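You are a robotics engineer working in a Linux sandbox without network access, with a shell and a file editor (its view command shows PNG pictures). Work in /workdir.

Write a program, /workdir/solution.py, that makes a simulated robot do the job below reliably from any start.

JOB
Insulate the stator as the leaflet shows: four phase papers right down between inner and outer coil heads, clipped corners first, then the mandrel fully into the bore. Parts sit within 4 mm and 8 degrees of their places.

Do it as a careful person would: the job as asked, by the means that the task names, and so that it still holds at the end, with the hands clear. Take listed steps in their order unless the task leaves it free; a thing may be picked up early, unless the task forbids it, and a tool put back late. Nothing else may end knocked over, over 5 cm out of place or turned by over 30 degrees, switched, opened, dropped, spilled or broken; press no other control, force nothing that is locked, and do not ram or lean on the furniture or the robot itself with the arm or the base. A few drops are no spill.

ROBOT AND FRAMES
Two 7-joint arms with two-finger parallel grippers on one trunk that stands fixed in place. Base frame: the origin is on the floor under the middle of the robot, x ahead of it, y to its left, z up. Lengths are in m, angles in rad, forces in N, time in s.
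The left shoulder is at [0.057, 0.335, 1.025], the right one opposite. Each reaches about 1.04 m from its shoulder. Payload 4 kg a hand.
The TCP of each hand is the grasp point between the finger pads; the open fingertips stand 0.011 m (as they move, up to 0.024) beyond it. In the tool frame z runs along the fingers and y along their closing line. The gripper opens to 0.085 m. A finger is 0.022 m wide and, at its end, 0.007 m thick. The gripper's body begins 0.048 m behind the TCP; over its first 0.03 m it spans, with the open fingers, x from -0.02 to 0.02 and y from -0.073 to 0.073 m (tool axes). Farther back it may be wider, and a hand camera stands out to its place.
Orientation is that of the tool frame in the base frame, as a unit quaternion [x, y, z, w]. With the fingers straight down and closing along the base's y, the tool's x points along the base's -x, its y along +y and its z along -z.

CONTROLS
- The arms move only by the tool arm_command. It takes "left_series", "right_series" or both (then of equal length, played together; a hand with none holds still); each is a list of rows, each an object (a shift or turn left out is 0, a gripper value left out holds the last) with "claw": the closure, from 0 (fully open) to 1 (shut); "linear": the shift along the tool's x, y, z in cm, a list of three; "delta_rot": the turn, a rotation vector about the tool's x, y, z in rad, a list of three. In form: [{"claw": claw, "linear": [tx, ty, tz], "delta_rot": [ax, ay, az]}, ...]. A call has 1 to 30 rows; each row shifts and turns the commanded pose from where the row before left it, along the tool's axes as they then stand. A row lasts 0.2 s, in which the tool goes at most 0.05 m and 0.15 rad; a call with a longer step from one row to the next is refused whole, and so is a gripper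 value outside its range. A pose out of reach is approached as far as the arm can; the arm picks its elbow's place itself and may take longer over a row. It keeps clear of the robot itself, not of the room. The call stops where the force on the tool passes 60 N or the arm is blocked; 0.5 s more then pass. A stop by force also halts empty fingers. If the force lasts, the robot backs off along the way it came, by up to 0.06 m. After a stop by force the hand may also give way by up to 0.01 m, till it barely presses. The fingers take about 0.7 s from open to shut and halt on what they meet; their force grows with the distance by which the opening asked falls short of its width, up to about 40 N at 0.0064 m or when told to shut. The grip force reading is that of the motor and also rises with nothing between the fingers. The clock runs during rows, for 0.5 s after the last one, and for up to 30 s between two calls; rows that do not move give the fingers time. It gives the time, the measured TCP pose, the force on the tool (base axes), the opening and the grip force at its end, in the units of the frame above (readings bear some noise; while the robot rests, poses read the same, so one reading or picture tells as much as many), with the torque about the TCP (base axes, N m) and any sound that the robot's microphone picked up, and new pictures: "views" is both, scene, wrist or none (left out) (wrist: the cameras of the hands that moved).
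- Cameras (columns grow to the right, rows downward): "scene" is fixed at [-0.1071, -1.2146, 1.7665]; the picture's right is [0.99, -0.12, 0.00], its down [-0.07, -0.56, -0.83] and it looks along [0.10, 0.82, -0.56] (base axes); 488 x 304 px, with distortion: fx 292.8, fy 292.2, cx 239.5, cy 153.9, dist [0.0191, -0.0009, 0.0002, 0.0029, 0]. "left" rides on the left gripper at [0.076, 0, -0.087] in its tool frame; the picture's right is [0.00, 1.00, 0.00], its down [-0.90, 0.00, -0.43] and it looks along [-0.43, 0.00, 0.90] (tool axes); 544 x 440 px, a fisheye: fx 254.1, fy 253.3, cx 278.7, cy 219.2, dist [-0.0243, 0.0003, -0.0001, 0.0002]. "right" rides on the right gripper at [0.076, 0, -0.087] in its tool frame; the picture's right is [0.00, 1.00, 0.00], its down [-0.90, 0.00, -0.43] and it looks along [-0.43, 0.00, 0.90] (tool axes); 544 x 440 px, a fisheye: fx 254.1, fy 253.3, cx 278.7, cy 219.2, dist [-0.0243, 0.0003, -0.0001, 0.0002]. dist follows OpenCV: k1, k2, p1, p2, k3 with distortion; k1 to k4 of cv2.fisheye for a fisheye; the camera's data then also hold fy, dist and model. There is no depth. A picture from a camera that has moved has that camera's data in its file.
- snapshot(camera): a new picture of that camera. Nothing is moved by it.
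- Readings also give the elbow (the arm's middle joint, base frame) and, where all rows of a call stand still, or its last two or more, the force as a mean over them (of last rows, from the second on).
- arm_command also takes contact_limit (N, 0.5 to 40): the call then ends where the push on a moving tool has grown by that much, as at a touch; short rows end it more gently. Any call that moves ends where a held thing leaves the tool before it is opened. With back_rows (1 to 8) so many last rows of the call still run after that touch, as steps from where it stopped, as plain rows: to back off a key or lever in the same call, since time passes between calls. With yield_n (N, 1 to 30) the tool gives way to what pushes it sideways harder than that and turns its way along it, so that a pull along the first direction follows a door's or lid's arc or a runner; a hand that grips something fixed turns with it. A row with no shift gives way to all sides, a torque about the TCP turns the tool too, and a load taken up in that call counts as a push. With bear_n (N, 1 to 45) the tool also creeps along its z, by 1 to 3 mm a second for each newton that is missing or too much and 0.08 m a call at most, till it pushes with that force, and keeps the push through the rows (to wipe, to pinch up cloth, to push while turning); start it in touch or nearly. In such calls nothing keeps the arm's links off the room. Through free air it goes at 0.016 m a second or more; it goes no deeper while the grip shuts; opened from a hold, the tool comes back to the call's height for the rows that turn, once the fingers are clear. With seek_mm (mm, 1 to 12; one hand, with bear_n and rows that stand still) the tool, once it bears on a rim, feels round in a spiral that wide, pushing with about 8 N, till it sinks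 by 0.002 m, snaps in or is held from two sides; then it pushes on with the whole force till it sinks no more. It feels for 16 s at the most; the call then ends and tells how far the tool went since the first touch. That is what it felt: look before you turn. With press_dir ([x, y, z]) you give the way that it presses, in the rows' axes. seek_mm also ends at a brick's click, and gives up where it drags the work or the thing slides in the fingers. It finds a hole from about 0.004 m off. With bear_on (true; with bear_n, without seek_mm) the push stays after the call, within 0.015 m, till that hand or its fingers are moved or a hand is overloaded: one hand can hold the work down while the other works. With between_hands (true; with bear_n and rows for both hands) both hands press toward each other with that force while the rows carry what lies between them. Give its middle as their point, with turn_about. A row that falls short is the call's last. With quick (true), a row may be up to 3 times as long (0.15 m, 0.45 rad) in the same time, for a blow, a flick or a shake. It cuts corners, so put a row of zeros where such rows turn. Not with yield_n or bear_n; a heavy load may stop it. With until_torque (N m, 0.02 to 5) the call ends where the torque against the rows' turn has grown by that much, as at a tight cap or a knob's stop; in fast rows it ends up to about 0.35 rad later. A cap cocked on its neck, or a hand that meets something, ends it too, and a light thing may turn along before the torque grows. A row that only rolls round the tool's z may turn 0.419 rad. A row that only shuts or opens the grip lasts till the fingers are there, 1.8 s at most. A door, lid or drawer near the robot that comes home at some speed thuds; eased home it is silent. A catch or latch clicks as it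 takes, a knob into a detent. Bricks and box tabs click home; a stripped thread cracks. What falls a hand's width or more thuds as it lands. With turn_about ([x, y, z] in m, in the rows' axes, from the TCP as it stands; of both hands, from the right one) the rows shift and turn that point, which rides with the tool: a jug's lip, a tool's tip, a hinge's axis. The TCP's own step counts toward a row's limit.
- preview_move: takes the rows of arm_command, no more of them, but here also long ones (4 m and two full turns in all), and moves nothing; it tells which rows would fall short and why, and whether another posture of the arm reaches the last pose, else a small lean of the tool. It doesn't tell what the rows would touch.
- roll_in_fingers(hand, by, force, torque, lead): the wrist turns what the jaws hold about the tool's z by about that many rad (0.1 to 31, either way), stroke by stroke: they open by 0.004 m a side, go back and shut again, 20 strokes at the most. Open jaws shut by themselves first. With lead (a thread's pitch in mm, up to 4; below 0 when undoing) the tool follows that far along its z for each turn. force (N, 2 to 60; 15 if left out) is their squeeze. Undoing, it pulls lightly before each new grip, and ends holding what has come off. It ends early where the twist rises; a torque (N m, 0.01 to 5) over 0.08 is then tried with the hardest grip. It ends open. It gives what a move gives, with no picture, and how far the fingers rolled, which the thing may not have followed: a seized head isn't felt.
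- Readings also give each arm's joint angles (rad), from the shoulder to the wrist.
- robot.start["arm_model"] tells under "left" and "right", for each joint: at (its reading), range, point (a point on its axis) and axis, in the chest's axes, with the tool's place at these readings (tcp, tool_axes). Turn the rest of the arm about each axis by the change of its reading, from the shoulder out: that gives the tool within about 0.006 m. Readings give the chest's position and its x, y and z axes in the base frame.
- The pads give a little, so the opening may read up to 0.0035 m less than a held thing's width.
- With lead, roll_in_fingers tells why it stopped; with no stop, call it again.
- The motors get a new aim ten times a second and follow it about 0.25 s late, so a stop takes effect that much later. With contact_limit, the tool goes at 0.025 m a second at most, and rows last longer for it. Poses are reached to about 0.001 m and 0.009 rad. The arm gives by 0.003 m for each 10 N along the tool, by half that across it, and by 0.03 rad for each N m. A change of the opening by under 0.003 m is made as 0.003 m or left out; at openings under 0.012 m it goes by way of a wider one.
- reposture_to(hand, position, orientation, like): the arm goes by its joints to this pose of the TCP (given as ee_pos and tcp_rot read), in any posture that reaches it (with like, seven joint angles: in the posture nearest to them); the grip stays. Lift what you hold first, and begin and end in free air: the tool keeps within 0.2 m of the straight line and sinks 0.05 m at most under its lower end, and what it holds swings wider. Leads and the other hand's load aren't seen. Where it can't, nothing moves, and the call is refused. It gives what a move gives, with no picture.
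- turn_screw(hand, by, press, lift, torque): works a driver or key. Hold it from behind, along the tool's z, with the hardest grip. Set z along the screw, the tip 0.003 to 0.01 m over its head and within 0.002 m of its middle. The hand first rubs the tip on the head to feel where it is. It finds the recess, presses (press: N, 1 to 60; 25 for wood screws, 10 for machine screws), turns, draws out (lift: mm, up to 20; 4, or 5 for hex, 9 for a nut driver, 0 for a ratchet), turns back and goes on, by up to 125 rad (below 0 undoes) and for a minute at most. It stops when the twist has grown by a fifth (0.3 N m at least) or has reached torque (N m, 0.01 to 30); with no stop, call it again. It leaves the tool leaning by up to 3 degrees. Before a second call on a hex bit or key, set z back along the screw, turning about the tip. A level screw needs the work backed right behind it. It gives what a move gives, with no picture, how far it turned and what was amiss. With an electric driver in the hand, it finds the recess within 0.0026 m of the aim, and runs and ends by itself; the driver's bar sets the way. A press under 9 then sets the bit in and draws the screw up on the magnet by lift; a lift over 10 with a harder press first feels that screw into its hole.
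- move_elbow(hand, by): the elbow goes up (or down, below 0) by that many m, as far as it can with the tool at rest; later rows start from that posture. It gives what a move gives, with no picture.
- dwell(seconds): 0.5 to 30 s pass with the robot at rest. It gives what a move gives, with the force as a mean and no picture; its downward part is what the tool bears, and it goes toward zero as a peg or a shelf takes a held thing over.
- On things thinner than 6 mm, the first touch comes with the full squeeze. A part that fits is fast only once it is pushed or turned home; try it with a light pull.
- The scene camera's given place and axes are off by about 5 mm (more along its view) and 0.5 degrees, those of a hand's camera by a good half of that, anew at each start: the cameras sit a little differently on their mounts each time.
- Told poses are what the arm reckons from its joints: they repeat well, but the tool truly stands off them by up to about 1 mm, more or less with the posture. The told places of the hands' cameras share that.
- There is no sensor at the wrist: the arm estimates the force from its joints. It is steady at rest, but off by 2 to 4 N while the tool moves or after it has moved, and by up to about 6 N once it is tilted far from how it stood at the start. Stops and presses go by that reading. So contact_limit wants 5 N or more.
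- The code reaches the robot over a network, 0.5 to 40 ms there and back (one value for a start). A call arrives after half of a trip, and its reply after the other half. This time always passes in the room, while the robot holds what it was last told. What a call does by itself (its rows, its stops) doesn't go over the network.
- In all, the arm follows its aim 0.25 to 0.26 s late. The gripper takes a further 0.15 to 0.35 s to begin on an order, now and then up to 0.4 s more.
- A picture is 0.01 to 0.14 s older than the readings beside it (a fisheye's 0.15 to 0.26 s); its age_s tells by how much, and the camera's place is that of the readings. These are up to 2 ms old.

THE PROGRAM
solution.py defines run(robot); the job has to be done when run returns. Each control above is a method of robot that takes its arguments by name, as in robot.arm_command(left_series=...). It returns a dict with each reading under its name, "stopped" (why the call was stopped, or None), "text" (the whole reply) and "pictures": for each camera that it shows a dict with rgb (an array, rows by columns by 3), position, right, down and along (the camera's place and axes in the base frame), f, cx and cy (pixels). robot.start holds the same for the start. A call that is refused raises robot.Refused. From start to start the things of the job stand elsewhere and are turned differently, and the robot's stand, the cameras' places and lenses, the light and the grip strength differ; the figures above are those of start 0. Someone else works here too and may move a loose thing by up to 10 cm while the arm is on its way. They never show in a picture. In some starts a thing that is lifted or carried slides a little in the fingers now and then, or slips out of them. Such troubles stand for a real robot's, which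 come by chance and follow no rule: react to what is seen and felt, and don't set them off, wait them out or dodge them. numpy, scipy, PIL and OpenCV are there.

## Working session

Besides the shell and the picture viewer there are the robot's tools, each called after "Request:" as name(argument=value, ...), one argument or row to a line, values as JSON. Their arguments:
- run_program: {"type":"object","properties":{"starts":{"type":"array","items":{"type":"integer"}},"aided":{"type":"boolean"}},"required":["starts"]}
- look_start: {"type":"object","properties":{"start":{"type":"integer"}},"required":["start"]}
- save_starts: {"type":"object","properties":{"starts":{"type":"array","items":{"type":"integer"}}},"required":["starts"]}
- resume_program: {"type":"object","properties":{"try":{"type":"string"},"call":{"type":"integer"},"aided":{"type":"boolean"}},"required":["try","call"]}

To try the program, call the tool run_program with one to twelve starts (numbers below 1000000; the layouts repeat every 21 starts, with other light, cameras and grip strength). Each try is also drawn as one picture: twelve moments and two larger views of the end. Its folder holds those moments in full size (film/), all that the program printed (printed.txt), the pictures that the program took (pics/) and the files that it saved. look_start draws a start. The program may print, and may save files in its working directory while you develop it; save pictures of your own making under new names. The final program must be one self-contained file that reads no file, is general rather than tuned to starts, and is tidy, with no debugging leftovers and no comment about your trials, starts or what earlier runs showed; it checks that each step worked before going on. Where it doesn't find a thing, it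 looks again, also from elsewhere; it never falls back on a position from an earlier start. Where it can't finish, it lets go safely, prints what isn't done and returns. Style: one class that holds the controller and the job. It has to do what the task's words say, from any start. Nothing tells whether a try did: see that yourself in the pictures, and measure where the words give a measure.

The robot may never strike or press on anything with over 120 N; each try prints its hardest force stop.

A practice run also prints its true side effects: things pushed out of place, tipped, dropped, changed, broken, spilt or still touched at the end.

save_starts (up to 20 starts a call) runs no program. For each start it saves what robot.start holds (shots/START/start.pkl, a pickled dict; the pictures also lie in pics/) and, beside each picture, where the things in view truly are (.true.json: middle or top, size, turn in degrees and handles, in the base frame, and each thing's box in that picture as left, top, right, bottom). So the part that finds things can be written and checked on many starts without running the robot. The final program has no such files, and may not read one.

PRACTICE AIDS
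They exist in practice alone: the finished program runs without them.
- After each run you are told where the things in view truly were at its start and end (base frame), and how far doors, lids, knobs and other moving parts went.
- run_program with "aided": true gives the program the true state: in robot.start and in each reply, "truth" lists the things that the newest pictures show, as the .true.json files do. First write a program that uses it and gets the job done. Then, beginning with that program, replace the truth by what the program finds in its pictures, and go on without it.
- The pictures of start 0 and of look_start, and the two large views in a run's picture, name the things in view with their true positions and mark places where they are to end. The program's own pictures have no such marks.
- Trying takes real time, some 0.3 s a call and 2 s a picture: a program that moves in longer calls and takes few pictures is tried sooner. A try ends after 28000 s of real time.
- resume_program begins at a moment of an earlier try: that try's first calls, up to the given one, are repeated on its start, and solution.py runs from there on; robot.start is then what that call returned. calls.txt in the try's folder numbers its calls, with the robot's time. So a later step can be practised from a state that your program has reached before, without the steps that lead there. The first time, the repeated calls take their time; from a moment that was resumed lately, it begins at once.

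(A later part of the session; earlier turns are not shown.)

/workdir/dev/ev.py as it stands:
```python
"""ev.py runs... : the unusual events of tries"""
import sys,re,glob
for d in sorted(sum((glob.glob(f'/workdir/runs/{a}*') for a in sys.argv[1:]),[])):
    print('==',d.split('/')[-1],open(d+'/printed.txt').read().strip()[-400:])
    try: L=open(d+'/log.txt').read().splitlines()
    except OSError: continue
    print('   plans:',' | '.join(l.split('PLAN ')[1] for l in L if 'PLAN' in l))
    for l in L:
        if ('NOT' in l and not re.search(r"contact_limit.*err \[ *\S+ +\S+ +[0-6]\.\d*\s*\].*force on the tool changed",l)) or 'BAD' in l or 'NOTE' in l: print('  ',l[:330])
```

Request:
run_program(
  starts=[6,8,10,16,9,7],
  aided=true,
)

```text
start 6: the program ran to its end; ended at 198 s after 119 calls; force stops 0; side effects: none; picture: runs/015_start6/film.png
truly, at the start (base frame, m): curved phase paper middle [0.583, 0.192, 0.77], turned 16.0 degrees; curved phase paper middle [0.622, 0.202, 0.77], turned 16.0 degrees; curved phase paper middle [0.66, 0.213, 0.77], turned 16.0 degrees; curved phase paper middle [0.699, 0.224, 0.77], turned 16.0 degrees; short stepped mandrel middle [0.657, -0.152, 0.793], turned -78.0 degrees; phase paper holder middle [0.64, 0.207, 0.752], turned 16.0 degrees; cream terminal board middle [0.61, 0.48, 0.751], turned -10.0 degrees; ball bearing middle [0.56, -0.44, 0.744], turned -90.0 degrees; brass spacer middle [0.65, -0.43, 0.744], turned -90.0 degrees
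truly, at the end (base frame, m): curved phase paper middle [0.669, 0.077, 0.864], turned 91.0 degrees; curved phase paper middle [0.717, 0.029, 0.864], turned 0.0 degrees; curved phase paper middle [0.624, 0.03, 0.864], turned 179.0 degrees; curved phase paper middle [0.669, -0.017, 0.864], turned -90.0 degrees; short stepped mandrel middle [0.655, -0.153, 0.794], turned -79.0 degrees; ball bearing middle [0.56, -0.44, 0.744], turned -90.0 degrees; ball bearing middle [0.56, -0.51, 0.744], turned -90.0 degrees; preload washer middle [0.56, -0.59, 0.759], turned -90.0 degrees; cream terminal board middle [0.61, 0.48, 0.751], turned -10.0 degrees; washer rest middle [0.56, -0.59, 0.749], turned -90.0 degrees
truly, parts that move: brown spares mailer right inner wall turns from 90 (shut) to 0 (open) degrees: 0 at the start, 0 to 0 on the way, 0 at the end; brown spares mailer right wall top turns from 90 (shut) to 0 (open) degrees: 0 at the start, 0 to 0 on the way, 0 at the end
Stopped: the mandrel was lost. Not done: mandrel.
END stator [ 0.6704  0.0299 -0.0006] todo ['mandrel'] time 198.3 calls 120

start 8: the program ran to its end; ended at 213 s after 125 calls; force stops 0; side effects: none; picture: runs/015_start8/film.png
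truly, at the start (base frame, m): curved phase paper middle [0.565, 0.206, 0.77], turned -5.0 degrees; curved phase paper middle [0.604, 0.202, 0.77], turned -5.0 degrees; curved phase paper middle [0.644, 0.199, 0.77], turned -5.0 degrees; curved phase paper middle [0.684, 0.195, 0.77], turned -5.0 degrees; short stepped mandrel middle [0.726, -0.175, 0.793], turned -63.0 degrees; phase paper holder middle [0.623, 0.201, 0.752], turned -5.0 degrees; cream terminal board middle [0.61, 0.48, 0.751], turned -10.0 degrees
truly, at the end (base frame, m): curved phase paper middle [0.671, -0.018, 0.864], turned -89.0 degrees; curved phase paper middle [0.623, 0.03, 0.864], turned 179.0 degrees; curved phase paper middle [0.717, 0.029, 0.864], turned -1.0 degrees; curved phase paper middle [0.669, 0.076, 0.864], turned 92.0 degrees; short stepped mandrel middle [0.67, 0.03, 0.869], turned -43.0 degrees; ball bearing middle [0.56, -0.44, 0.744], turned -90.0 degrees; ball bearing middle [0.56, -0.51, 0.744], turned -90.0 degrees; preload washer middle [0.56, -0.59, 0.759], turned -90.0 degrees; cream terminal board middle [0.61, 0.48, 0.751], turned -10.0 degrees; washer rest middle [0.56, -0.59, 0.749], turned -90.0 degrees
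truly, parts that move: brown spares mailer right inner wall turns from 90 (shut) to 0 (open) degrees: 0 at the start, 0 to 0 on the way, 0 at the end; brown spares mailer right wall top turns from 90 (shut) to 0 (open) degrees: 0 at the start, 0 to 0 on the way, 0 at the end
END stator [0.6698 0.0292 0.0024] todo [] time 213.0 calls 126

start 10: the program ran to its end; ended at 212 s after 123 calls; force stops 0; side effects: none; picture: runs/015_start10/film.png
truly, at the start (base frame, m): curved phase paper middle [0.529, 0.184, 0.77], turned -19.0 degrees; curved phase paper middle [0.567, 0.171, 0.77], turned -19.0 degrees; curved phase paper middle [0.604, 0.158, 0.77], turned -19.0 degrees; curved phase paper middle [0.642, 0.145, 0.77], turned -19.0 degrees; short stepped mandrel middle [0.768, -0.296, 0.793], turned 38.0 degrees; phase paper holder middle [0.584, 0.165, 0.752], turned -19.0 degrees
truly, at the end (base frame, m): curved phase paper middle [0.671, -0.118, 0.864], turned -90.0 degrees; curved phase paper middle [0.624, -0.07, 0.864], turned 179.0 degrees; curved phase paper middle [0.717, -0.07, 0.864], turned 1.0 degrees; curved phase paper middle [0.67, -0.023, 0.864], turned 90.0 degrees; short stepped mandrel middle [0.671, -0.07, 0.869], turned 58.0 degrees; brown spares mailer right front ear middle [0.516, 0.57, 0.741], turned to -0.0 degrees (shut 90.0, open 0.0); ball bearing middle [0.56, -0.54, 0.744], turned -90.0 degrees; brown spares mailer right inner wall middle [0.6, 0.498, 0.741], turned to 0.0 degrees (shut 90.0, open 0.0); cream terminal board middle [0.61, 0.38, 0.751], turned -10.0 degrees; ball bearing middle [0.56, -0.61, 0.744], turned -90.0 degrees; brown spares mailer right wall top middle [0.6, 0.53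, 0.741], turned to 0.0 degrees (shut 90.0, open 0.0)
truly, parts that move: brown spares mailer right inner wall turns from 90 (shut) to 0 (open) degrees: 0 at the start, 0 to 0 on the way, 0 at the end; brown spares mailer right wall top turns from 90 (shut) to 0 (open) degrees: 0 at the start, 0 to 0 on the way, 0 at the end; brown spares mailer right front ear turns from 90 (shut) to 0 (open) degrees: -0 at the start, -0 to -0 on the way, -0 at the end; brown spares mailer right outer wall turns from 90 (shut) to 0 (open) degrees: -0 at the start, -0 to -0 on the way, -0 at the end; brown spares mailer right back ear turns from 90 (shut) to 0 (open) degrees: 0 at the start, 0 to 0 on the way, 0 at the end; brown spares mailer right lid wing turns from 90 (shut) to 0 (open) degrees: 0 at the start, 0 to 0 on the way, 0 at the end
END stator [ 0.6706 -0.0703 -0.0009] todo [] time 212.1 calls 124

start 16: the program ran to its end; ended at 233 s after 132 calls; force stops 0; side effects: none; picture: runs/015_start16/film.png
truly, at the start (base frame, m): curved phase paper middle [0.572, -0.006, 0.77], turned 20.0 degrees; curved phase paper middle [0.61, 0.007, 0.77], turned 20.0 degrees; curved phase paper middle [0.648, 0.021, 0.77], turned 20.0 degrees; curved phase paper middle [0.685, 0.034, 0.77], turned 20.0 degrees; short stepped mandrel middle [0.717, -0.361, 0.793], turned -119.0 degrees
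truly, at the end (base frame, m): curved phase paper middle [0.72, -0.167, 0.864], turned -90.0 degrees; curved phase paper middle [0.72, -0.073, 0.864], turned 90.0 degrees; curved phase paper middle [0.673, -0.119, 0.864], turned 180.0 degrees; curved phase paper middle [0.768, -0.119, 0.864], turned 1.0 degrees; short stepped mandrel middle [0.719, -0.12, 0.869], turned -99.0 degrees; brown spares mailer right front ear middle [0.566, 0.52, 0.741], turned to -0.0 degrees (shut 90.0, open 0.0)
truly, parts that move: brown spares mailer right front ear turns from 90 (shut) to 0 (open) degrees: -0 at the start, -0 to -0 on the way, -0 at the end; brown spares mailer right inner wall turns from 90 (shut) to 0 (open) degrees: 0 at the start, 0 to 0 on the way, 0 at the end; brown spares mailer right wall top turns from 90 (shut) to 0 (open) degrees: 0 at the start, 0 to 0 on the way, 0 at the end
END stator [ 0.7206 -0.1205  0.0002] todo [] time 232.6 calls 133

start 9: the program ran to its end; ended at 190 s after 112 calls; force stops 0; side effects: none; picture: runs/015_start9/film.png
truly, at the start (base frame, m): curved phase paper middle [0.497, -0.005, 0.77], turned 22.0 degrees; curved phase paper middle [0.534, 0.01, 0.77], turned 22.0 degrees; curved phase paper middle [0.571, 0.025, 0.77], turned 22.0 degrees; curved phase paper middle [0.608, 0.04, 0.77], turned 22.0 degrees; short stepped mandrel middle [0.762, -0.345, 0.793], turned -96.0 degrees; phase paper holder middle [0.551, 0.017, 0.752], turned 22.0 degrees; cream terminal board middle [0.61, 0.33, 0.751], turned -10.0 degrees
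truly, at the end (base frame, m): curved phase paper middle [0.717, -0.12, 0.864], turned 0.0 degrees; curved phase paper middle [0.669, -0.167, 0.864], turned -91.0 degrees; curved phase paper middle [0.623, -0.12, 0.864], turned -180.0 degrees; curved phase paper middle [0.669, -0.073, 0.864], turned 91.0 degrees; short stepped mandrel middle [0.749, -0.3, 0.794], turned -96.0 degrees; brown spares mailer right front ear middle [0.516, 0.52, 0.741], turned to -0.0 degrees (shut 90.0, open 0.0); brown spares mailer right inner wall middle [0.6, 0.448, 0.741], turned to 0.0 degrees (shut 90.0, open 0.0); brown spares mailer right wall top middle [0.6, 0.48, 0.741], turned to 0.0 degrees (shut 90.0, open 0.0); brown spares mailer front wall middle [0.515, 0.63, 0.741], turned to 0.0 degrees (shut 90.0, open 0.0); ball bearing middle [0.56, -0.59, 0.744], turned -90.0 degrees; brown spares mailer right outer wall middle [0.6, 0.512, 0.741], turned to -0.0 degrees (shut 90.0, open 0.0)
truly, parts that move: brown spares mailer right front ear turns from 90 (shut) to 0 (open) degrees: -0 at the start, -0 to -0 on the way, -0 at the end; brown spares mailer right inner wall turns from 90 (shut) to 0 (open) degrees: 0 at the start, 0 to 0 on the way, 0 at the end; brown spares mailer right wall top turns from 90 (shut) to 0 (open) degrees: 0 at the start, 0 to 0 on the way, 0 at the end; brown spares mailer right outer wall turns from 90 (shut) to 0 (open) degrees: -0 at the start, -0 to -0 on the way, -0 at the end; brown spares mailer front wall turns from 90 (shut) to 0 (open) degrees: 0 at the start, 0 to 0 on the way, 0 at the end
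Stopped: the mandrel was lost. Not done: mandrel.
END stator [ 0.6705 -0.1203  0.0004] todo ['mandrel'] time 190.4 calls 113

start 7: the program ran to its end; ended at 218 s after 135 calls; force stops 0; side effects: none; picture: runs/015_start7/film.png
truly, at the start (base frame, m): curved phase paper middle [0.5, 0.022, 0.77], turned 19.0 degrees; curved phase paper middle [0.538, 0.035, 0.77], turned 19.0 degrees; curved phase paper middle [0.575, 0.048, 0.77], turned 19.0 degrees; curved phase paper middle [0.613, 0.061, 0.77], turned 19.0 degrees; short stepped mandrel middle [0.558, -0.345, 0.793], turned -78.0 degrees; phase paper holder middle [0.555, 0.041, 0.752], turned 19.0 degrees; cream terminal board middle [0.61, 0.33, 0.751], turned -10.0 degrees; brown spares mailer right inner wall middle [0.6, 0.448, 0.741], turned to 0.0 degrees (shut 90.0, open 0.0); brown spares mailer right wall top middle [0.6, 0.48, 0.741], turned to 0.0 degrees (shut 90.0, open 0.0)
truly, at the end (base frame, m): curved phase paper middle [0.716, -0.12, 0.864], turned -1.0 degrees; curved phase paper middle [0.623, -0.12, 0.864], turned -180.0 degrees; curved phase paper middle [0.669, -0.074, 0.864], turned 91.0 degrees; curved phase paper middle [0.671, -0.167, 0.864], turned -89.0 degrees; short stepped mandrel middle [0.67, -0.12, 0.869], turned -58.0 degrees; brown spares mailer right front ear middle [0.516, 0.52, 0.741], turned to -0.0 degrees (shut 90.0, open 0.0); brown spares mailer right inner wall middle [0.6, 0.448, 0.741], turned to 0.0 degrees (shut 90.0, open 0.0); brown spares mailer right wall top middle [0.6, 0.48, 0.741], turned to 0.0 degrees (shut 90.0, open 0.0); ball bearing middle [0.56, -0.59, 0.744], turned -90.0 degrees; brown spares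 mailer front wall middle [0.515, 0.63, 0.741], turned to 0.0 degrees (shut 90.0, open 0.0); brown spares mailer right outer wall middle [0.6, 0.512, 0.741], turned to -0.0 degrees (shut 90.0, open 0.0)
truly, parts that move: brown spares mailer right inner wall turns from 90 (shut) to 0 (open) degrees: 0 at the start, 0 to 0 on the way, 0 at the end; brown spares mailer right wall top turns from 90 (shut) to 0 (open) degrees: 0 at the start, 0 to 0 on the way, 0 at the end; brown spares mailer right front ear turns from 90 (shut) to 0 (open) degrees: -0 at the start, -0 to -0 on the way, -0 at the end; brown spares mailer right outer wall turns from 90 (shut) to 0 (open) degrees: -0 at the start, -0 to -0 on the way, -0 at the end; brown spares mailer front wall turns from 90 (shut) to 0 (open) degrees: 0 at the start, 0 to 0 on the way, 0 at the end
END stator [ 0.6697 -0.1199  0.0002] todo [] time 218.3 calls 136
```

```bash
cd /workdir && python3 dev/ev.py 015 | cut -c1-260 | grep -v "contact_limit': 6" ; cat > dev/slides.sh <<'E'
for d in "$@"; do echo "== $d"; awk '/shut/{f=1} f&&/match curved|match mandrel/{print substr($0,1,170); f=0} /left the tool/{print substr($0,1,60)" LOST"}' $d/log.txt | sed -E 's/match curved \[[^]]*\]//' ; done
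E
sh dev/slides.sh runs/015*
```

```text
== 015_start10 END stator [ 0.6706 -0.0703 -0.0009] todo [] time 212.1 calls 124
   plans: far left 2 lean 35 at 15 | right left 0 lean 25 at -10 | near left 0 lean 20 at -7 | left left 0 lean 20 at 7 | mandrel right lean 15
== 015_start16 END stator [ 0.7206 -0.1205  0.0002] todo [] time 232.6 calls 133
   plans: far left 3 lean 45 at 20 | right right 0 lean 15 at -5 | near right 1 lean 15 at 5 | left right 0 lean 15 at 5 | mandrel right lean 15
== 015_start6 Stopped: the mandrel was lost. Not done: mandrel.
END stator [ 0.6704  0.0299 -0.0006] todo ['mandrel'] time 198.3 calls 120
   plans: far left 1 lean 30 at 13 | right left 2 lean 15 at -5 | near left 1 lean 5 at 0 | left left 0 lean 20 at 7 | mandrel right lean 20
   118  194.6 play right 17  NOT [0.67  0.03  0.983] err [ -12.9 -181.9  -27.8] 0.348 [0.8, 0.0, -0.2] 0.0133 [ 0.65  1.06 -0.02] [-0.2  0.8 -0.8  1.3  0.5  1.   0.3] stopped in row 5 (right hand): the held thing left the tool; the commanded pose is now the me
== 015_start7 END stator [ 0.6697 -0.1199  0.0002] todo [] time 218.3 calls 136
   plans: far right 0 lean 25 at -10 | right right 2 lean 5 at 0 | near right 0 lean 20 at 7 | left right 0 lean 10 at 2 | mandrel right lean 5
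== 015_start8 END stator [0.6698 0.0292 0.0024] todo [] time 213.0 calls 126
   plans: far left 2 lean 30 at 13 | right left 0 lean 20 at -7 | near left 0 lean 10 at -2 | left left 0 lean 20 at 7 | mandrel right lean 20
== 015_start9 Stopped: the mandrel was lost. Not done: mandrel.
END stator [ 0.6705 -0.1203  0.0004] todo ['mandrel'] time 190.4 calls 113
   plans: far right 0 lean 25 at -10 | right right 0 lean 10 at -2 | near right 0 lean 15 at 5 | left right 0 lean 15 at 5 | mandrel right lean 10
   111  186.8 play right 19  NOT [ 0.67  -0.12   0.983] err [  60.  -145.4   12.3] 0.229 [-0.8, 1.0, 0.0] 0.016 [0.65 1.25 0.01] [ 0.   0.8 -0.2  0.8  0.1  1.4 -0. ] stopped in row 11 (right hand): the held thing left the tool; the commanded pose is now the me
== runs/015_start10
 25   49.0  yaw -0.8 tilt 3.0 c 143 l 0.99 moved [ 0.5 -0.3  1.2] [-1.2 -2.9 -0. ] TRUE-est [-1.1  0.1  1.1] 0.0 2
 46   82.8  yaw -90.5 tilt 1.0 c 109 l 0.97 moved [ 0.9 -1.1  0.2] [ 0.6 -0.3  0.8] TRUE-est [-0.5 -0.2  0.5] -91.0 1
 66  116.1  yaw 179.0 tilt 1.3 c 101 l 0.96 moved [-1.7 -0.4  0.5] [ 0.9 -0.3  1.5] TRUE-est [-1.1 -0.4  1.6] 178.0 2
 85  145.6  yaw 90.8 tilt 2.3 c 100 l 0.95 moved [ 1.8 -0.6  0.2] [-0.1  2.1 -0.7] TRUE-est [-1.8 -0.2  0.8] 91.0 3
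115  196.1 match mandrel [ 0.67   -0.0691  0.9424] yaw -0.3 tilt 0.3 c 34 l 0.88 moved [-1.  -0.2  2.4] [-0.  -0.5  0. ] TRUE-est [-0.   0.1  2.6] 58.0 0
== runs/015_start16
 36   71.2  yaw 1.3 tilt 3.3 c 134 l 0.94 moved [ 0.1 -0.4  1. ] [-0.  -3.  -2.1] TRUE-est [-0.1  2.5  1.2] 1.0 2
 54  107.3  yaw -90.1 tilt 0.6 c 79 l 0.95 moved [2.1 0.4 0.4] [ 0.3 -0.6  0. ] TRUE-est [-0.9  0.9  0.3] -90.0 1
 75  139.8  yaw 179.7 tilt 2.9 c 114 l 0.96 moved [ 1.4  1.5 -1.2] [-0.3  2.7 -0. ] TRUE-est [-0.8  0.1 -1.3] 180.0 3
 93  170.6  yaw 89.2 tilt 1.1 c 85 l 0.95 moved [1.7 0.6 0. ] [-0.8 -0.7  0.4] TRUE-est [-1.  -0.1 -1. ] 90.0 1
124  217.0 match mandrel [ 0.7199 -0.1212  0.9422] yaw -0.2 tilt 0.7 c 41 l 0.84 moved [-1.8  0.6  2.4] [-0.3  0.7 -0. ] TRUE-est [-0.9  0.2  2.8] -99.0 0
== runs/015_start6
 26   47.9  yaw 0.1 tilt 2.7 c 134 l 0.98 moved [ 1.2 -0.6 -0.9] [-0.9 -2.3 -0.6] TRUE-est [-0.9 -0.8 -0.6] 0.0 2
 47   83.0  yaw -89.3 tilt 0.8 c 70 l 0.96 moved [2.3 0.2 0.4] [ 0.6  0.9 -0.7] TRUE-est [-0.9  0.5 -0. ] -90.0 1
 69  119.1  yaw -179.0 tilt 1.0 c 95 l 0.97 moved [ 1.9 -0.6 -0.1] [-0.4  1.1 -0.5] TRUE-est [-0.6  0.8 -2.4] -179.0 3
 90  147.5  yaw 89.7 tilt 0.7 c 92 l 0.96 moved [ 1.9  0.5 -0.2] [-0.3 -0.5  0. ] TRUE-est [-1.2 -0.3 -0.3] 90.0 2
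118  194.6 play right 17  NOT [0.67  0.03  0.983] err [ -12. LOST
== runs/015_start7
 26   52.9  yaw 0.4 tilt 0.8 c 85 l 0.93 moved [ 0.9 -0.2  0.3] [ 0.   0.6 -0.2] TRUE-est [-0.7 -1.1 -0.4] 0.0 1
 44   80.2  yaw -90.8 tilt 0.9 c 59 l 0.95 moved [-1.3  0.1  0.2] [ 0.3 -1.   1.2] TRUE-est [0.6 0.2 0.7] -91.0 0
 64  111.9  yaw 179.8 tilt 0.8 c 119 l 0.97 moved [ 2.5 -0.1 -0.5] [-0.4  0.9  0.2] TRUE-est [ 0.2 -1.1 -0.2] 180.0 1
 97  155.3  yaw 89.1 tilt 4.3 c 62 l 0.93 moved [ 0.9 -0.5  0.1] [-0.1  4.3  0.7] TRUE-est [ 0.1 -0.4  1.1] 90.0 4
126  200.7 match mandrel [ 0.6692 -0.12    0.9427] yaw -0.4 tilt 1.4 c 38 l 0.94 moved [ 0.3 -0.5  2.7] [-0.1 -1.2  0. ] TRUE-est [ 0.8 -0.   2.3] -59.0 0
== runs/015_start8
 25   48.3  yaw 0.6 tilt 3.2 c 118 l 0.92 moved [0.2 0.2 0.3] [-0.3 -3.1 -1.4] TRUE-est [-0.4 -0.   0.3] 1.0 2
 46   82.8  yaw -89.1 tilt 0.5 c 64 l 0.86 moved [ 1.7 -0.3  0.4] [ 0.2 -0.8 -0.7] TRUE-est [ 0.8 -0.4  0.1] -88.0 2
 66  115.8  yaw -179.5 tilt 2.1 c 83 l 0.93 moved [2.  0.7 0.2] [ 0.1  1.8 -0.2] TRUE-est [ 0.2  1.8 -0. ] -180.0 3
 85  145.0  yaw 90.3 tilt 3.6 c 120 l 0.97 moved [-0.8  0.2  0.2] [-0.2  3.6 -0.2] TRUE-est [ 0.2 -0.1  1. ] 92.0 3
116  196.1 match mandrel [0.6693 0.0273 0.9425] yaw -0.1 tilt 0.6 c 26 l 0.70 moved [-2.2  0.8  1.3] [-0.2 -0.5 -0. ] TRUE-est [-0.3  0.7  1.5] -43.0 0
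== runs/015_start9
 26   52.7  yaw -0.2 tilt 0.8 c 86 l 0.95 moved [ 0.7 -0.   0.4] [-0.   0.8 -0. ] TRUE-est [-0.5 -0.3 -0.2] 0.0 1
 44   80.9  yaw -89.3 tilt 3.2 c 87 l 0.96 moved [ 2.5  0.7 -0.3] [ 0.2  3.  -0.8] TRUE-est [-1.3 -0.  -0.4] -89.0 3
 63  112.3  yaw 179.5 tilt 0.9 c 102 l 0.95 moved [-0.2  0.   0.1] [-0.5  1.1  0.1] TRUE-est [0.5 0.3 0.3] -179.0 3
 82  143.4  yaw 90.1 tilt 0.8 c 93 l 0.94 moved [1.1 0.2 0.2] [-0.6  0.2 -0.1] TRUE-est [-0.7 -0.2  0.1] 91.0 1
111  186.8 play right 19  NOT [ 0.67  -0.12   0.983] err [   LOST
```

Request:
run_program(
  starts=[18,19,20,11,12,27,28,29,30,31,37,21],
  aided=true,
)

```text
start 18: the program ran to its end; ended at 201 s after 112 calls; force stops 0; side effects: none; picture: runs/016_start18/film.png
truly, at the start (base frame, m): curved phase paper middle [0.599, 0.151, 0.77], turned 2.0 degrees; curved phase paper middle [0.639, 0.153, 0.77], turned 2.0 degrees; curved phase paper middle [0.679, 0.154, 0.77], turned 2.0 degrees; curved phase paper middle [0.719, 0.156, 0.77], turned 2.0 degrees; short stepped mandrel middle [0.615, -0.208, 0.793], turned -53.0 degrees; phase paper holder middle [0.657, 0.154, 0.752], turned 2.0 degrees; cream terminal board middle [0.66, 0.43, 0.751], turned -10.0 degrees
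truly, at the end (base frame, m): curved phase paper middle [0.721, -0.069, 0.864], turned -89.0 degrees; curved phase paper middle [0.674, -0.02, 0.864], turned 179.0 degrees; curved phase paper middle [0.721, 0.027, 0.864], turned 91.0 degrees; curved phase paper middle [0.768, -0.021, 0.864], turned -1.0 degrees; short stepped mandrel middle [0.614, -0.209, 0.794], turned -50.0 degrees; ball bearing middle [0.61, -0.49, 0.744], turned -90.0 degrees
truly, parts that move: brown spares mailer right inner wall turns from 90 (shut) to 0 (open) degrees: 0 at the start, 0 to 0 on the way, 0 at the end; brown spares mailer right wall top turns from 90 (shut) to 0 (open) degrees: 0 at the start, 0 to 0 on the way, 0 at the end; brown spares mailer right outer wall turns from 90 (shut) to 0 (open) degrees: -0 at the start, -0 to -0 on the way, -0 at the end
Stopped: the mandrel was lost. Not done: mandrel.
END stator [ 0.7194 -0.0199 -0.0005] todo ['mandrel'] time 201.4 calls 113

start 19: the program ran to its end; ended at 228 s after 135 calls; force stops 0; side effects: none; picture: runs/016_start19/film.png
truly, at the start (base frame, m): curved phase paper middle [0.637, 0.209, 0.77], turned -4.0 degrees; curved phase paper middle [0.677, 0.206, 0.77], turned -4.0 degrees; curved phase paper middle [0.717, 0.204, 0.77], turned -4.0 degrees; curved phase paper middle [0.756, 0.201, 0.77], turned -4.0 degrees; short stepped mandrel middle [0.598, -0.183, 0.793], turned -110.0 degrees
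truly, at the end (base frame, m): curved phase paper middle [0.67, -0.017, 0.864], turned -90.0 degrees; curved phase paper middle [0.67, 0.077, 0.864], turned 90.0 degrees; curved phase paper middle [0.622, 0.03, 0.864], turned 179.0 degrees; curved phase paper middle [0.717, 0.03, 0.864], turned 0.0 degrees; short stepped mandrel middle [0.67, 0.03, 0.869], turned -130.0 degrees; ball bearing middle [0.56, -0.44, 0.744], turned -90.0 degrees; ball bearing middle [0.56, -0.51, 0.744], turned -90.0 degrees; preload washer middle [0.56, -0.59, 0.759], turned -90.0 degrees; cream terminal board middle [0.61, 0.48, 0.751], turned -10.0 degrees; washer rest middle [0.56, -0.59, 0.749], turned -90.0 degrees
truly, parts that move: brown spares mailer right inner wall turns from 90 (shut) to 0 (open) degrees: 0 at the start, 0 to 0 on the way, 0 at the end; brown spares mailer right wall top turns from 90 (shut) to 0 (open) degrees: 0 at the start, 0 to 0 on the way, 0 at the end
END stator [0.6706 0.0307 0.0002] todo [] time 228.3 calls 136

start 20: the program ran to its end; ended at 117 s after 56 calls; force stops 1, the hardest at 70 N; side effects: none; picture: runs/016_start20/film.png
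truly, at the start (base frame, m): curved phase paper middle [0.605, 0.149, 0.77], turned 25.0 degrees; curved phase paper middle [0.641, 0.166, 0.77], turned 25.0 degrees; curved phase paper middle [0.677, 0.183, 0.77], turned 25.0 degrees; curved phase paper middle [0.713, 0.2, 0.77], turned 25.0 degrees; short stepped mandrel middle [0.635, -0.258, 0.793], turned 177.0 degrees; phase paper holder middle [0.658, 0.174, 0.752], turned 25.0 degrees; cream terminal board middle [0.66, 0.43, 0.751], turned -10.0 degrees
truly, at the end (base frame, m): curved phase paper middle [0.605, 0.148, 0.77], turned 25.0 degrees; curved phase paper middle [0.641, 0.165, 0.77], turned 25.0 degrees; curved phase paper middle [0.677, 0.183, 0.77], turned 25.0 degrees; curved phase paper middle [0.767, -0.025, 0.864], turned -5.0 degrees; short stepped mandrel middle [0.635, -0.258, 0.793], turned 177.0 degrees; ball bearing middle [0.61, -0.49, 0.744], turned -90.0 degrees
truly, parts that move: brown spares mailer right inner wall turns from 90 (shut) to 0 (open) degrees: 0 at the start, 0 to 0 on the way, 0 at the end; brown spares mailer right wall top turns from 90 (shut) to 0 (open) degrees: 0 at the start, 0 to 0 on the way, 0 at the end; brown spares mailer right outer wall turns from 90 (shut) to 0 (open) degrees: -0 at the start, -0 to -0 on the way, -0 at the end; brown spares mailer right back ear turns from 90 (shut) to 0 (open) degrees: 0 at the start, 0 to 0 on the way, 0 at the end; brown spares mailer right front ear turns from 90 (shut) to 0 (open) degrees: -0 at the start, -0 to -0 on the way, -0 at the end; brown spares mailer right lid wing turns from 90 (shut) to 0 (open) degrees: 0 at the start, 0 to 0 on the way, 0 at the end
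Stopped: no paper could be taken from the holder. Not done: right, near, left, mandrel.
END stator [ 0.7193 -0.0217  0.003 ] todo ['right', 'near', 'left', 'mandrel'] time 117.3 calls 57

start 11: the program ran to its end; ended at 132 s after 116 calls; force stops 0; side effects: ph paper0 is still touched; picture: runs/016_start11/film.png
truly, at the start (base frame, m): curved phase paper middle [0.576, 0.229, 0.77], turned 11.0 degrees; curved phase paper middle [0.615, 0.236, 0.77], turned 11.0 degrees; curved phase paper middle [0.654, 0.244, 0.77], turned 11.0 degrees; curved phase paper middle [0.694, 0.251, 0.77], turned 11.0 degrees; short stepped mandrel middle [0.612, -0.114, 0.793], turned -101.0 degrees; phase paper holder middle [0.633, 0.24, 0.752], turned 11.0 degrees; cream terminal board middle [0.66, 0.53, 0.751], turned -10.0 degrees
truly, at the end (base frame, m): curved phase paper middle [0.715, 0.075, 0.918], turned -78.0 degrees; curved phase paper middle [0.61, 0.234, 0.77], turned 11.0 degrees; curved phase paper middle [0.649, 0.242, 0.77], turned 11.0 degrees; curved phase paper middle [0.767, 0.08, 0.864], turned 2.0 degrees; short stepped mandrel middle [0.612, -0.114, 0.793], turned -101.0 degrees; phase paper holder middle [0.628, 0.238, 0.752], turned 11.0 degrees; leaflet middle [0.967, 0.074, 0.873], turned -79.0 degrees; preload washer middle [0.61, -0.54, 0.759], turned -90.0 degrees; ball bearing middle [0.61, -0.46, 0.744], turned -90.0 degrees; ball bearing middle [0.61, -0.39, 0.744], turned -90.0 degrees; washer rest middle [0.61, -0.54, 0.749], turned -90.0 degrees
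truly, parts that move: brown spares mailer right inner wall turns from 90 (shut) to 0 (open) degrees: 0 at the start, 0 to 0 on the way, 0 at the end; brown spares mailer right wall top turns from 90 (shut) to 0 (open) degrees: 0 at the start, 0 to 0 on the way, 0 at the end
Stopped: the paper does not go into the right gap. Not done: right, near, left, mandrel.
Traceback (most recent call last):
  File "solution.py", line 974, in run
    job.run()
    ~~~~~~~^^
  File "solution.py", line 903, in run
    self.park(self.active)
    ~~~~~~~~~^^^^^^^^^^^^^
  File "solution.py", line 240, in park
    self.state = self.robot.reposture_to(hand=hand, position=place.tolist(), like=EASY_JOINTS,
                 ~~~~~~~~~~~~~~~~~~~~~~~^^^^^^^^^^^^^^^^^^^^^^^^^^^^^^^^^^^^^^^^^^^^^^^^^^^^^^
  File "solution.py", line 926, in call
    r = getattr(s._r, name)(**kw); s.log.append((name, kw, s.pack(r))); s.truth = r.get('truth', s.truth)
Refused: it found no way there; nothing moved

END stator [ 0.718   0.0807 -0.0003] todo ['right', 'near', 'left', 'mandrel'] time 132.4 calls 116

start 12: the program ran to its end; ended at 117 s after 56 calls; force stops 0; side effects: none; picture: runs/016_start12/film.png
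truly, at the start (base frame, m): curved phase paper middle [0.621, 0.19, 0.77], turned 29.0 degrees; curved phase paper middle [0.656, 0.209, 0.77], turned 29.0 degrees; curved phase paper middle [0.691, 0.228, 0.77], turned 29.0 degrees; curved phase paper middle [0.726, 0.248, 0.77], turned 29.0 degrees; short stepped mandrel middle [0.709, -0.25, 0.793], turned 26.0 degrees; cream terminal board middle [0.61, 0.43, 0.751], turned -10.0 degrees; phase paper holder middle [0.672, 0.218, 0.752], turned 29.0 degrees; brown spares mailer right inner wall middle [0.6, 0.548, 0.741], turned to 0.0 degrees (shut 90.0, open 0.0); brown spares mailer right wall top middle [0.6, 0.58, 0.741], turned to 0.0 degrees (shut 90.0, open 0.0)
truly, at the end (base frame, m): curved phase paper middle [0.622, 0.189, 0.77], turned 29.0 degrees; curved phase paper middle [0.656, 0.209, 0.77], turned 29.0 degrees; curved phase paper middle [0.691, 0.228, 0.77], turned 29.0 degrees; curved phase paper middle [0.715, -0.02, 0.864], turned 0.0 degrees; short stepped mandrel middle [0.709, -0.25, 0.793], turned 26.0 degrees; ball bearing middle [0.56, -0.49, 0.744], turned -90.0 degrees; ball bearing middle [0.56, -0.56, 0.744], turned -90.0 degrees; cream terminal board middle [0.61, 0.43, 0.751], turned -10.0 degrees; brown spares mailer right front ear middle [0.516, 0.62, 0.741], turned to -0.0 degrees (shut 90.0, open 0.0); preload washer middle [0.56, -0.64, 0.759], turned -90.0 degrees; brown spares mailer right inner wall middle [0.6, 0.548, 0.741], turned to 0.0 degrees (shut 90.0, open 0.0)
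truly, parts that move: brown spares mailer right inner wall turns from 90 (shut) to 0 (open) degrees: 0 at the start, 0 to 0 on the way, 0 at the end; brown spares mailer right wall top turns from 90 (shut) to 0 (open) degrees: 0 at the start, 0 to 0 on the way, 0 at the end; brown spares mailer right outer wall turns from 90 (shut) to 0 (open) degrees: -0 at the start, -0 to -0 on the way, -0 at the end; brown spares mailer right front ear turns from 90 (shut) to 0 (open) degrees: -0 at the start, -0 to -0 on the way, -0 at the end; brown spares mailer right back ear turns from 90 (shut) to 0 (open) degrees: 0 at the start, 0 to 0 on the way, 0 at the end; brown spares mailer right lid wing turns from 90 (shut) to 0 (open) degrees: 0 at the start, 0 to 0 on the way, 0 at the end
Stopped: no paper could be taken from the holder. Not done: right, near, left, mandrel.
END stator [ 0.67   -0.0223 -0.0039] todo ['right', 'near', 'left', 'mandrel'] time 117.2 calls 57

start 27: the program ran to its end; ended at 211 s after 123 calls; force stops 0; side effects: none; picture: runs/016_start27/film.png
truly, at the start (base frame, m): curved phase paper middle [0.583, 0.192, 0.77], turned 16.0 degrees; curved phase paper middle [0.622, 0.202, 0.77], turned 16.0 degrees; curved phase paper middle [0.66, 0.213, 0.77], turned 16.0 degrees; curved phase paper middle [0.699, 0.224, 0.77], turned 16.0 degrees; short stepped mandrel middle [0.657, -0.152, 0.793], turned -77.0 degrees; phase paper holder middle [0.64, 0.207, 0.752], turned 16.0 degrees; cream terminal board middle [0.61, 0.48, 0.751], turned -10.0 degrees
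truly, at the end (base frame, m): curved phase paper middle [0.669, 0.077, 0.864], turned 90.0 degrees; curved phase paper middle [0.717, 0.029, 0.864], turned 1.0 degrees; curved phase paper middle [0.623, 0.032, 0.864], turned 178.0 degrees; curved phase paper middle [0.671, -0.018, 0.864], turned -89.0 degrees; short stepped mandrel middle [0.671, 0.03, 0.869], turned -97.0 degrees; ball bearing middle [0.56, -0.44, 0.744], turned -90.0 degrees; ball bearing middle [0.56, -0.51, 0.744], turned -90.0 degrees; preload washer middle [0.56, -0.59, 0.759], turned -90.0 degrees; cream terminal board middle [0.61, 0.48, 0.751], turned -10.0 degrees; washer rest middle [0.56, -0.59, 0.749], turned -90.0 degrees
truly, parts that move: brown spares mailer right inner wall turns from 90 (shut) to 0 (open) degrees: 0 at the start, 0 to 0 on the way, 0 at the end; brown spares mailer right wall top turns from 90 (shut) to 0 (open) degrees: 0 at the start, 0 to 0 on the way, 0 at the end
END stator [ 0.6704  0.0304 -0.001 ] todo [] time 211.0 calls 124

start 28: the program ran to its end; ended at 208 s after 122 calls; force stops 0; side effects: none; picture: runs/016_start28/film.png
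truly, at the start (base frame, m): curved phase paper middle [0.5, 0.022, 0.77], turned 19.0 degrees; curved phase paper middle [0.538, 0.035, 0.77], turned 19.0 degrees; curved phase paper middle [0.575, 0.048, 0.77], turned 19.0 degrees; curved phase paper middle [0.613, 0.061, 0.77], turned 19.0 degrees; short stepped mandrel middle [0.558, -0.345, 0.793], turned -78.0 degrees; phase paper holder middle [0.555, 0.041, 0.752], turned 19.0 degrees; cream terminal board middle [0.61, 0.33, 0.751], turned -10.0 degrees
truly, at the end (base frame, m): curved phase paper middle [0.716, -0.12, 0.864], turned -1.0 degrees; curved phase paper middle [0.623, -0.12, 0.864], turned -180.0 degrees; curved phase paper middle [0.669, -0.073, 0.864], turned 90.0 degrees; curved phase paper middle [0.67, -0.167, 0.864], turned -91.0 degrees; short stepped mandrel middle [0.669, -0.121, 0.869], turned -58.0 degrees; brown spares mailer right front ear middle [0.516, 0.52, 0.741], turned to -0.0 degrees (shut 90.0, open 0.0); brown spares mailer right inner wall middle [0.6, 0.448, 0.741], turned to 0.0 degrees (shut 90.0, open 0.0); brown spares mailer right wall top middle [0.6, 0.48, 0.741], turned to 0.0 degrees (shut 90.0, open 0.0); brown spares mailer front wall middle [0.515, 0.63, 0.741], turned to 0.0 degrees (shut 90.0, open 0.0); brown spares mailer right outer wall middle [0.6, 0.512, 0.741], turned to -0.0 degrees (shut 90.0, open 0.0); ball bearing middle [0.56, -0.59, 0.744], turned -90.0 degrees
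truly, parts that move: brown spares mailer right front ear turns from 90 (shut) to 0 (open) degrees: -0 at the start, -0 to -0 on the way, -0 at the end; brown spares mailer right inner wall turns from 90 (shut) to 0 (open) degrees: 0 at the start, 0 to 0 on the way, 0 at the end; brown spares mailer right wall top turns from 90 (shut) to 0 (open) degrees: 0 at the start, 0 to 0 on the way, 0 at the end; brown spares mailer right outer wall turns from 90 (shut) to 0 (open) degrees: -0 at the start, -0 to -0 on the way, -0 at the end; brown spares mailer front wall turns from 90 (shut) to 0 (open) degrees: 0 at the start, 0 to 0 on the way, 0 at the end
END stator [ 0.6684 -0.1192  0.0007] todo [] time 208.3 calls 123

start 29: the program ran to its end; ended at 135 s after 122 calls; force stops 0; side effects: ph paper0 is still touched; picture: runs/016_start29/film.png
truly, at the start (base frame, m): curved phase paper middle [0.565, 0.206, 0.77], turned -5.0 degrees; curved phase paper middle [0.604, 0.202, 0.77], turned -5.0 degrees; curved phase paper middle [0.644, 0.199, 0.77], turned -5.0 degrees; curved phase paper middle [0.684, 0.195, 0.77], turned -5.0 degrees; short stepped mandrel middle [0.726, -0.175, 0.793], turned -63.0 degrees; phase paper holder middle [0.623, 0.201, 0.752], turned -5.0 degrees
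truly, at the end (base frame, m): curved phase paper middle [0.666, 0.059, 0.922], turned -73.0 degrees; curved phase paper middle [0.602, 0.203, 0.77], turned -5.0 degrees; curved phase paper middle [0.716, 0.03, 0.864], turned 0.0 degrees; curved phase paper middle [0.682, 0.196, 0.77], turned -5.0 degrees; short stepped mandrel middle [0.726, -0.175, 0.793], turned -63.0 degrees; phase paper holder middle [0.621, 0.201, 0.752], turned -6.0 degrees; leaflet middle [0.942, 0.104, 0.873], turned -102.0 degrees; ball bearing middle [0.56, -0.44, 0.744], turned -90.0 degrees; ball bearing middle [0.56, -0.51, 0.744], turned -90.0 degrees; preload washer middle [0.56, -0.59, 0.759], turned -90.0 degrees; washer rest middle [0.56, -0.59, 0.749], turned -90.0 degrees
truly, parts that move: brown spares mailer right inner wall turns from 90 (shut) to 0 (open) degrees: 0 at the start, 0 to 0 on the way, 0 at the end; brown spares mailer right wall top turns from 90 (shut) to 0 (open) degrees: 0 at the start, 0 to 0 on the way, 0 at the end
Stopped: the paper does not go into the right gap. Not done: right, near, left, mandrel.
Traceback (most recent call last):
  File "solution.py", line 974, in run
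    job.run()
    ~~~~~~~^^
  File "solution.py", line 903, in run
    self.park(self.active)
    ~~~~~~~~~^^^^^^^^^^^^^
  File "solution.py", line 240, in park
    self.state = self.robot.reposture_to(hand=hand, position=place.tolist(), like=EASY_JOINTS,
                 ~~~~~~~~~~~~~~~~~~~~~~~^^^^^^^^^^^^^^^^^^^^^^^^^^^^^^^^^^^^^^^^^^^^^^^^^^^^^^
  File "solution.py", line 926, in call
    r = getattr(s._r, name)(**kw); s.log.append((name, kw, s.pack(r))); s.truth = r.get('truth', s.truth)
Refused: it found no way there; nothing moved

END stator [0.6694 0.0309 0.0008] todo ['right', 'near', 'left', 'mandrel'] time 134.9 calls 122

start 30: the program ran to its end; ended at 207 s after 124 calls; force stops 0; side effects: none; picture: runs/016_start30/film.png
truly, at the start (base frame, m): curved phase paper middle [0.497, -0.005, 0.77], turned 22.0 degrees; curved phase paper middle [0.534, 0.01, 0.77], turned 22.0 degrees; curved phase paper middle [0.571, 0.025, 0.77], turned 22.0 degrees; curved phase paper middle [0.608, 0.04, 0.77], turned 22.0 degrees; short stepped mandrel middle [0.762, -0.345, 0.793], turned -96.0 degrees; phase paper holder middle [0.551, 0.017, 0.752], turned 22.0 degrees; cream terminal board middle [0.61, 0.33, 0.751], turned -10.0 degrees
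truly, at the end (base frame, m): curved phase paper middle [0.717, -0.12, 0.864], turned -1.0 degrees; curved phase paper middle [0.671, -0.167, 0.864], turned -91.0 degrees; curved phase paper middle [0.624, -0.121, 0.864], turned -179.0 degrees; curved phase paper middle [0.671, -0.074, 0.864], turned 91.0 degrees; short stepped mandrel middle [0.671, -0.12, 0.869], turned -77.0 degrees; brown spares mailer right front ear middle [0.516, 0.52, 0.741], turned to -0.0 degrees (shut 90.0, open 0.0); brown spares mailer right inner wall middle [0.6, 0.448, 0.741], turned to 0.0 degrees (shut 90.0, open 0.0); brown spares mailer right wall top middle [0.6, 0.48, 0.741], turned to 0.0 degrees (shut 90.0, open 0.0); ball bearing middle [0.56, -0.59, 0.744], turned -90.0 degrees; brown spares mailer front wall middle [0.515, 0.63, 0.741], turned to 0.0 degrees (shut 90.0, open 0.0); brown spares mailer right outer wall middle [0.6, 0.512, 0.741], turned to -0.0 degrees (shut 90.0, open 0.0)
truly, parts that move: brown spares mailer right front ear turns from 90 (shut) to 0 (open) degrees: -0 at the start, -0 to -0 on the way, -0 at the end; brown spares mailer right inner wall turns from 90 (shut) to 0 (open) degrees: 0 at the start, 0 to 0 on the way, 0 at the end; brown spares mailer right wall top turns from 90 (shut) to 0 (open) degrees: 0 at the start, 0 to 0 on the way, 0 at the end; brown spares mailer right outer wall turns from 90 (shut) to 0 (open) degrees: -0 at the start, -0 to -0 on the way, -0 at the end; brown spares mailer front wall turns from 90 (shut) to 0 (open) degrees: 0 at the start, 0 to 0 on the way, 0 at the end
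END stator [ 0.6694 -0.1194 -0.0001] todo [] time 206.9 calls 125

start 31: the program ran to its end; ended at 209 s after 126 calls; force stops 0; side effects: none; picture: runs/016_start31/film.png
truly, at the start (base frame, m): curved phase paper middle [0.529, 0.184, 0.77], turned -19.0 degrees; curved phase paper middle [0.567, 0.171, 0.77], turned -19.0 degrees; curved phase paper middle [0.604, 0.158, 0.77], turned -19.0 degrees; curved phase paper middle [0.642, 0.145, 0.77], turned -19.0 degrees; short stepped mandrel middle [0.768, -0.296, 0.793], turned 38.0 degrees; phase paper holder middle [0.584, 0.165, 0.752], turned -19.0 degrees; cream terminal board middle [0.61, 0.38, 0.751], turned -10.0 degrees; brown spares mailer right inner wall middle [0.6, 0.498, 0.741], turned to 0.0 degrees (shut 90.0, open 0.0); brown spares mailer right wall top middle [0.6, 0.53, 0.741], turned to 0.0 degrees (shut 90.0, open 0.0); brown spares mailer right front ear middle [0.516, 0.57, 0.741], turned to -0.0 degrees (shut 90.0, open 0.0)
truly, at the end (base frame, m): curved phase paper middle [0.67, -0.117, 0.864], turned -91.0 degrees; curved phase paper middle [0.623, -0.07, 0.864], turned 178.0 degrees; curved phase paper middle [0.718, -0.07, 0.864], turned 1.0 degrees; curved phase paper middle [0.67, -0.023, 0.864], turned 90.0 degrees; short stepped mandrel middle [0.671, -0.07, 0.869], turned 58.0 degrees; brown spares mailer right front ear middle [0.516, 0.57, 0.741], turned to -0.0 degrees (shut 90.0, open 0.0); ball bearing middle [0.56, -0.54, 0.744], turned -90.0 degrees; brown spares mailer right inner wall middle [0.6, 0.498, 0.741], turned to 0.0 degrees (shut 90.0, open 0.0); cream terminal board middle [0.61, 0.38, 0.751], turned -10.0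 degrees; brown spares mailer right wall top middle [0.6, 0.53, 0.741], turned to 0.0 degrees (shut 90.0, open 0.0); ball bearing middle [0.56, -0.61, 0.744], turned -90.0 degrees; brown spares mailer right outer wall middle [0.6, 0.562, 0.741], turned to -0.0 degrees (shut 90.0, open 0.0)
truly, parts that move: brown spares mailer right inner wall turns from 90 (shut) to 0 (open) degrees: 0 at the start, 0 to 0 on the way, 0 at the end; brown spares mailer right wall top turns from 90 (shut) to 0 (open) degrees: 0 at the start, 0 to 0 on the way, 0 at the end; brown spares mailer right front ear turns from 90 (shut) to 0 (open) degrees: -0 at the start, -0 to -0 on the way, -0 at the end; brown spares mailer right outer wall turns from 90 (shut) to 0 (open) degrees: -0 at the start, -0 to -0 on the way, -0 at the end; brown spares mailer right back ear turns from 90 (shut) to 0 (open) degrees: 0 at the start, 0 to 0 on the way, 0 at the end; brown spares mailer right lid wing turns from 90 (shut) to 0 (open) degrees: 0 at the start, 0 to 0 on the way, 0 at the end
END stator [ 0.6701 -0.0692 -0.0011] todo [] time 208.8 calls 127

start 37: the program ran to its end; ended at 244 s after 134 calls; force stops 0; side effects: none; picture: runs/016_start37/film.png
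truly, at the start (base frame, m): curved phase paper middle [0.572, -0.006, 0.77], turned 20.0 degrees; curved phase paper middle [0.61, 0.007, 0.77], turned 20.0 degrees; curved phase paper middle [0.648, 0.021, 0.77], turned 20.0 degrees; curved phase paper middle [0.685, 0.034, 0.77], turned 20.0 degrees; short stepped mandrel middle [0.717, -0.361, 0.793], turned -119.0 degrees; phase paper holder middle [0.627, 0.013, 0.752], turned 20.0 degrees; cream terminal board middle [0.66, 0.33, 0.751], turned -10.0 degrees
truly, at the end (base frame, m): curved phase paper middle [0.721, -0.167, 0.864], turned -89.0 degrees; curved phase paper middle [0.672, -0.119, 0.864], turned 179.0 degrees; curved phase paper middle [0.718, -0.073, 0.864], turned 91.0 degrees; curved phase paper middle [0.767, -0.118, 0.864], turned 1.0 degrees; short stepped mandrel middle [0.72, -0.12, 0.869], turned -99.0 degrees; brown spares mailer right front ear middle [0.566, 0.52, 0.741], turned to -0.0 degrees (shut 90.0, open 0.0)
truly, parts that move: brown spares mailer right front ear turns from 90 (shut) to 0 (open) degrees: -0 at the start, -0 to -0 on the way, -0 at the end; brown spares mailer right inner wall turns from 90 (shut) to 0 (open) degrees: 0 at the start, 0 to 0 on the way, 0 at the end; brown spares mailer right wall top turns from 90 (shut) to 0 (open) degrees: 0 at the start, 0 to 0 on the way, 0 at the end
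END stator [ 0.7208 -0.1207 -0.0018] todo [] time 244.0 calls 135

start 21: the program ran to its end; ended at 104 s after 62 calls; force stops 0; side effects: none; picture: runs/016_start21/film.png
truly, at the start (base frame, m): curved phase paper middle [0.528, 0.207, 0.77], turned -24.0 degrees; curved phase paper middle [0.565, 0.191, 0.77], turned -24.0 degrees; curved phase paper middle [0.601, 0.174, 0.77], turned -24.0 degrees; curved phase paper middle [0.638, 0.158, 0.77], turned -24.0 degrees; short stepped mandrel middle [0.641, -0.29, 0.793], turned 126.0 degrees; phase paper holder middle [0.582, 0.183, 0.752], turned -24.0 degrees
truly, at the end (base frame, m): curved phase paper middle [0.667, -0.066, 0.864], turned -93.0 degrees; curved phase paper middle [0.564, 0.191, 0.77], turned -24.0 degrees; curved phase paper middle [0.6, 0.175, 0.77], turned -24.0 degrees; curved phase paper middle [0.717, -0.021, 0.864], turned 0.0 degrees; short stepped mandrel middle [0.641, -0.29, 0.793], turned 126.0 degrees; ball bearing middle [0.56, -0.49, 0.744], turned -90.0 degrees; ball bearing middle [0.56, -0.56, 0.744], turned -90.0 degrees; cream terminal board middle [0.61, 0.43, 0.751], turned -10.0 degrees; brown spares mailer right front ear middle [0.516, 0.62, 0.741], turned to -0.0 degrees (shut 90.0, open 0.0); preload washer middle [0.56, -0.64, 0.759], turned -90.0 degrees; brown spares mailer right inner wall middle [0.6, 0.548, 0.741], turned to 0.0 degrees (shut 90.0, open 0.0)
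truly, parts that move: brown spares mailer right inner wall turns from 90 (shut) to 0 (open) degrees: 0 at the start, 0 to 0 on the way, 0 at the end; brown spares mailer right wall top turns from 90 (shut) to 0 (open) degrees: 0 at the start, 0 to 0 on the way, 0 at the end; brown spares mailer right outer wall turns from 90 (shut) to 0 (open) degrees: -0 at the start, -0 to -0 on the way, -0 at the end; brown spares mailer right front ear turns from 90 (shut) to 0 (open) degrees: -0 at the start, -0 to -0 on the way, -0 at the end
Stopped: a paper was lost. Not done: right, near, left, mandrel.
END stator [ 0.6699 -0.0194 -0.002 ] todo ['right', 'near', 'left', 'mandrel'] time 103.7 calls 63
```

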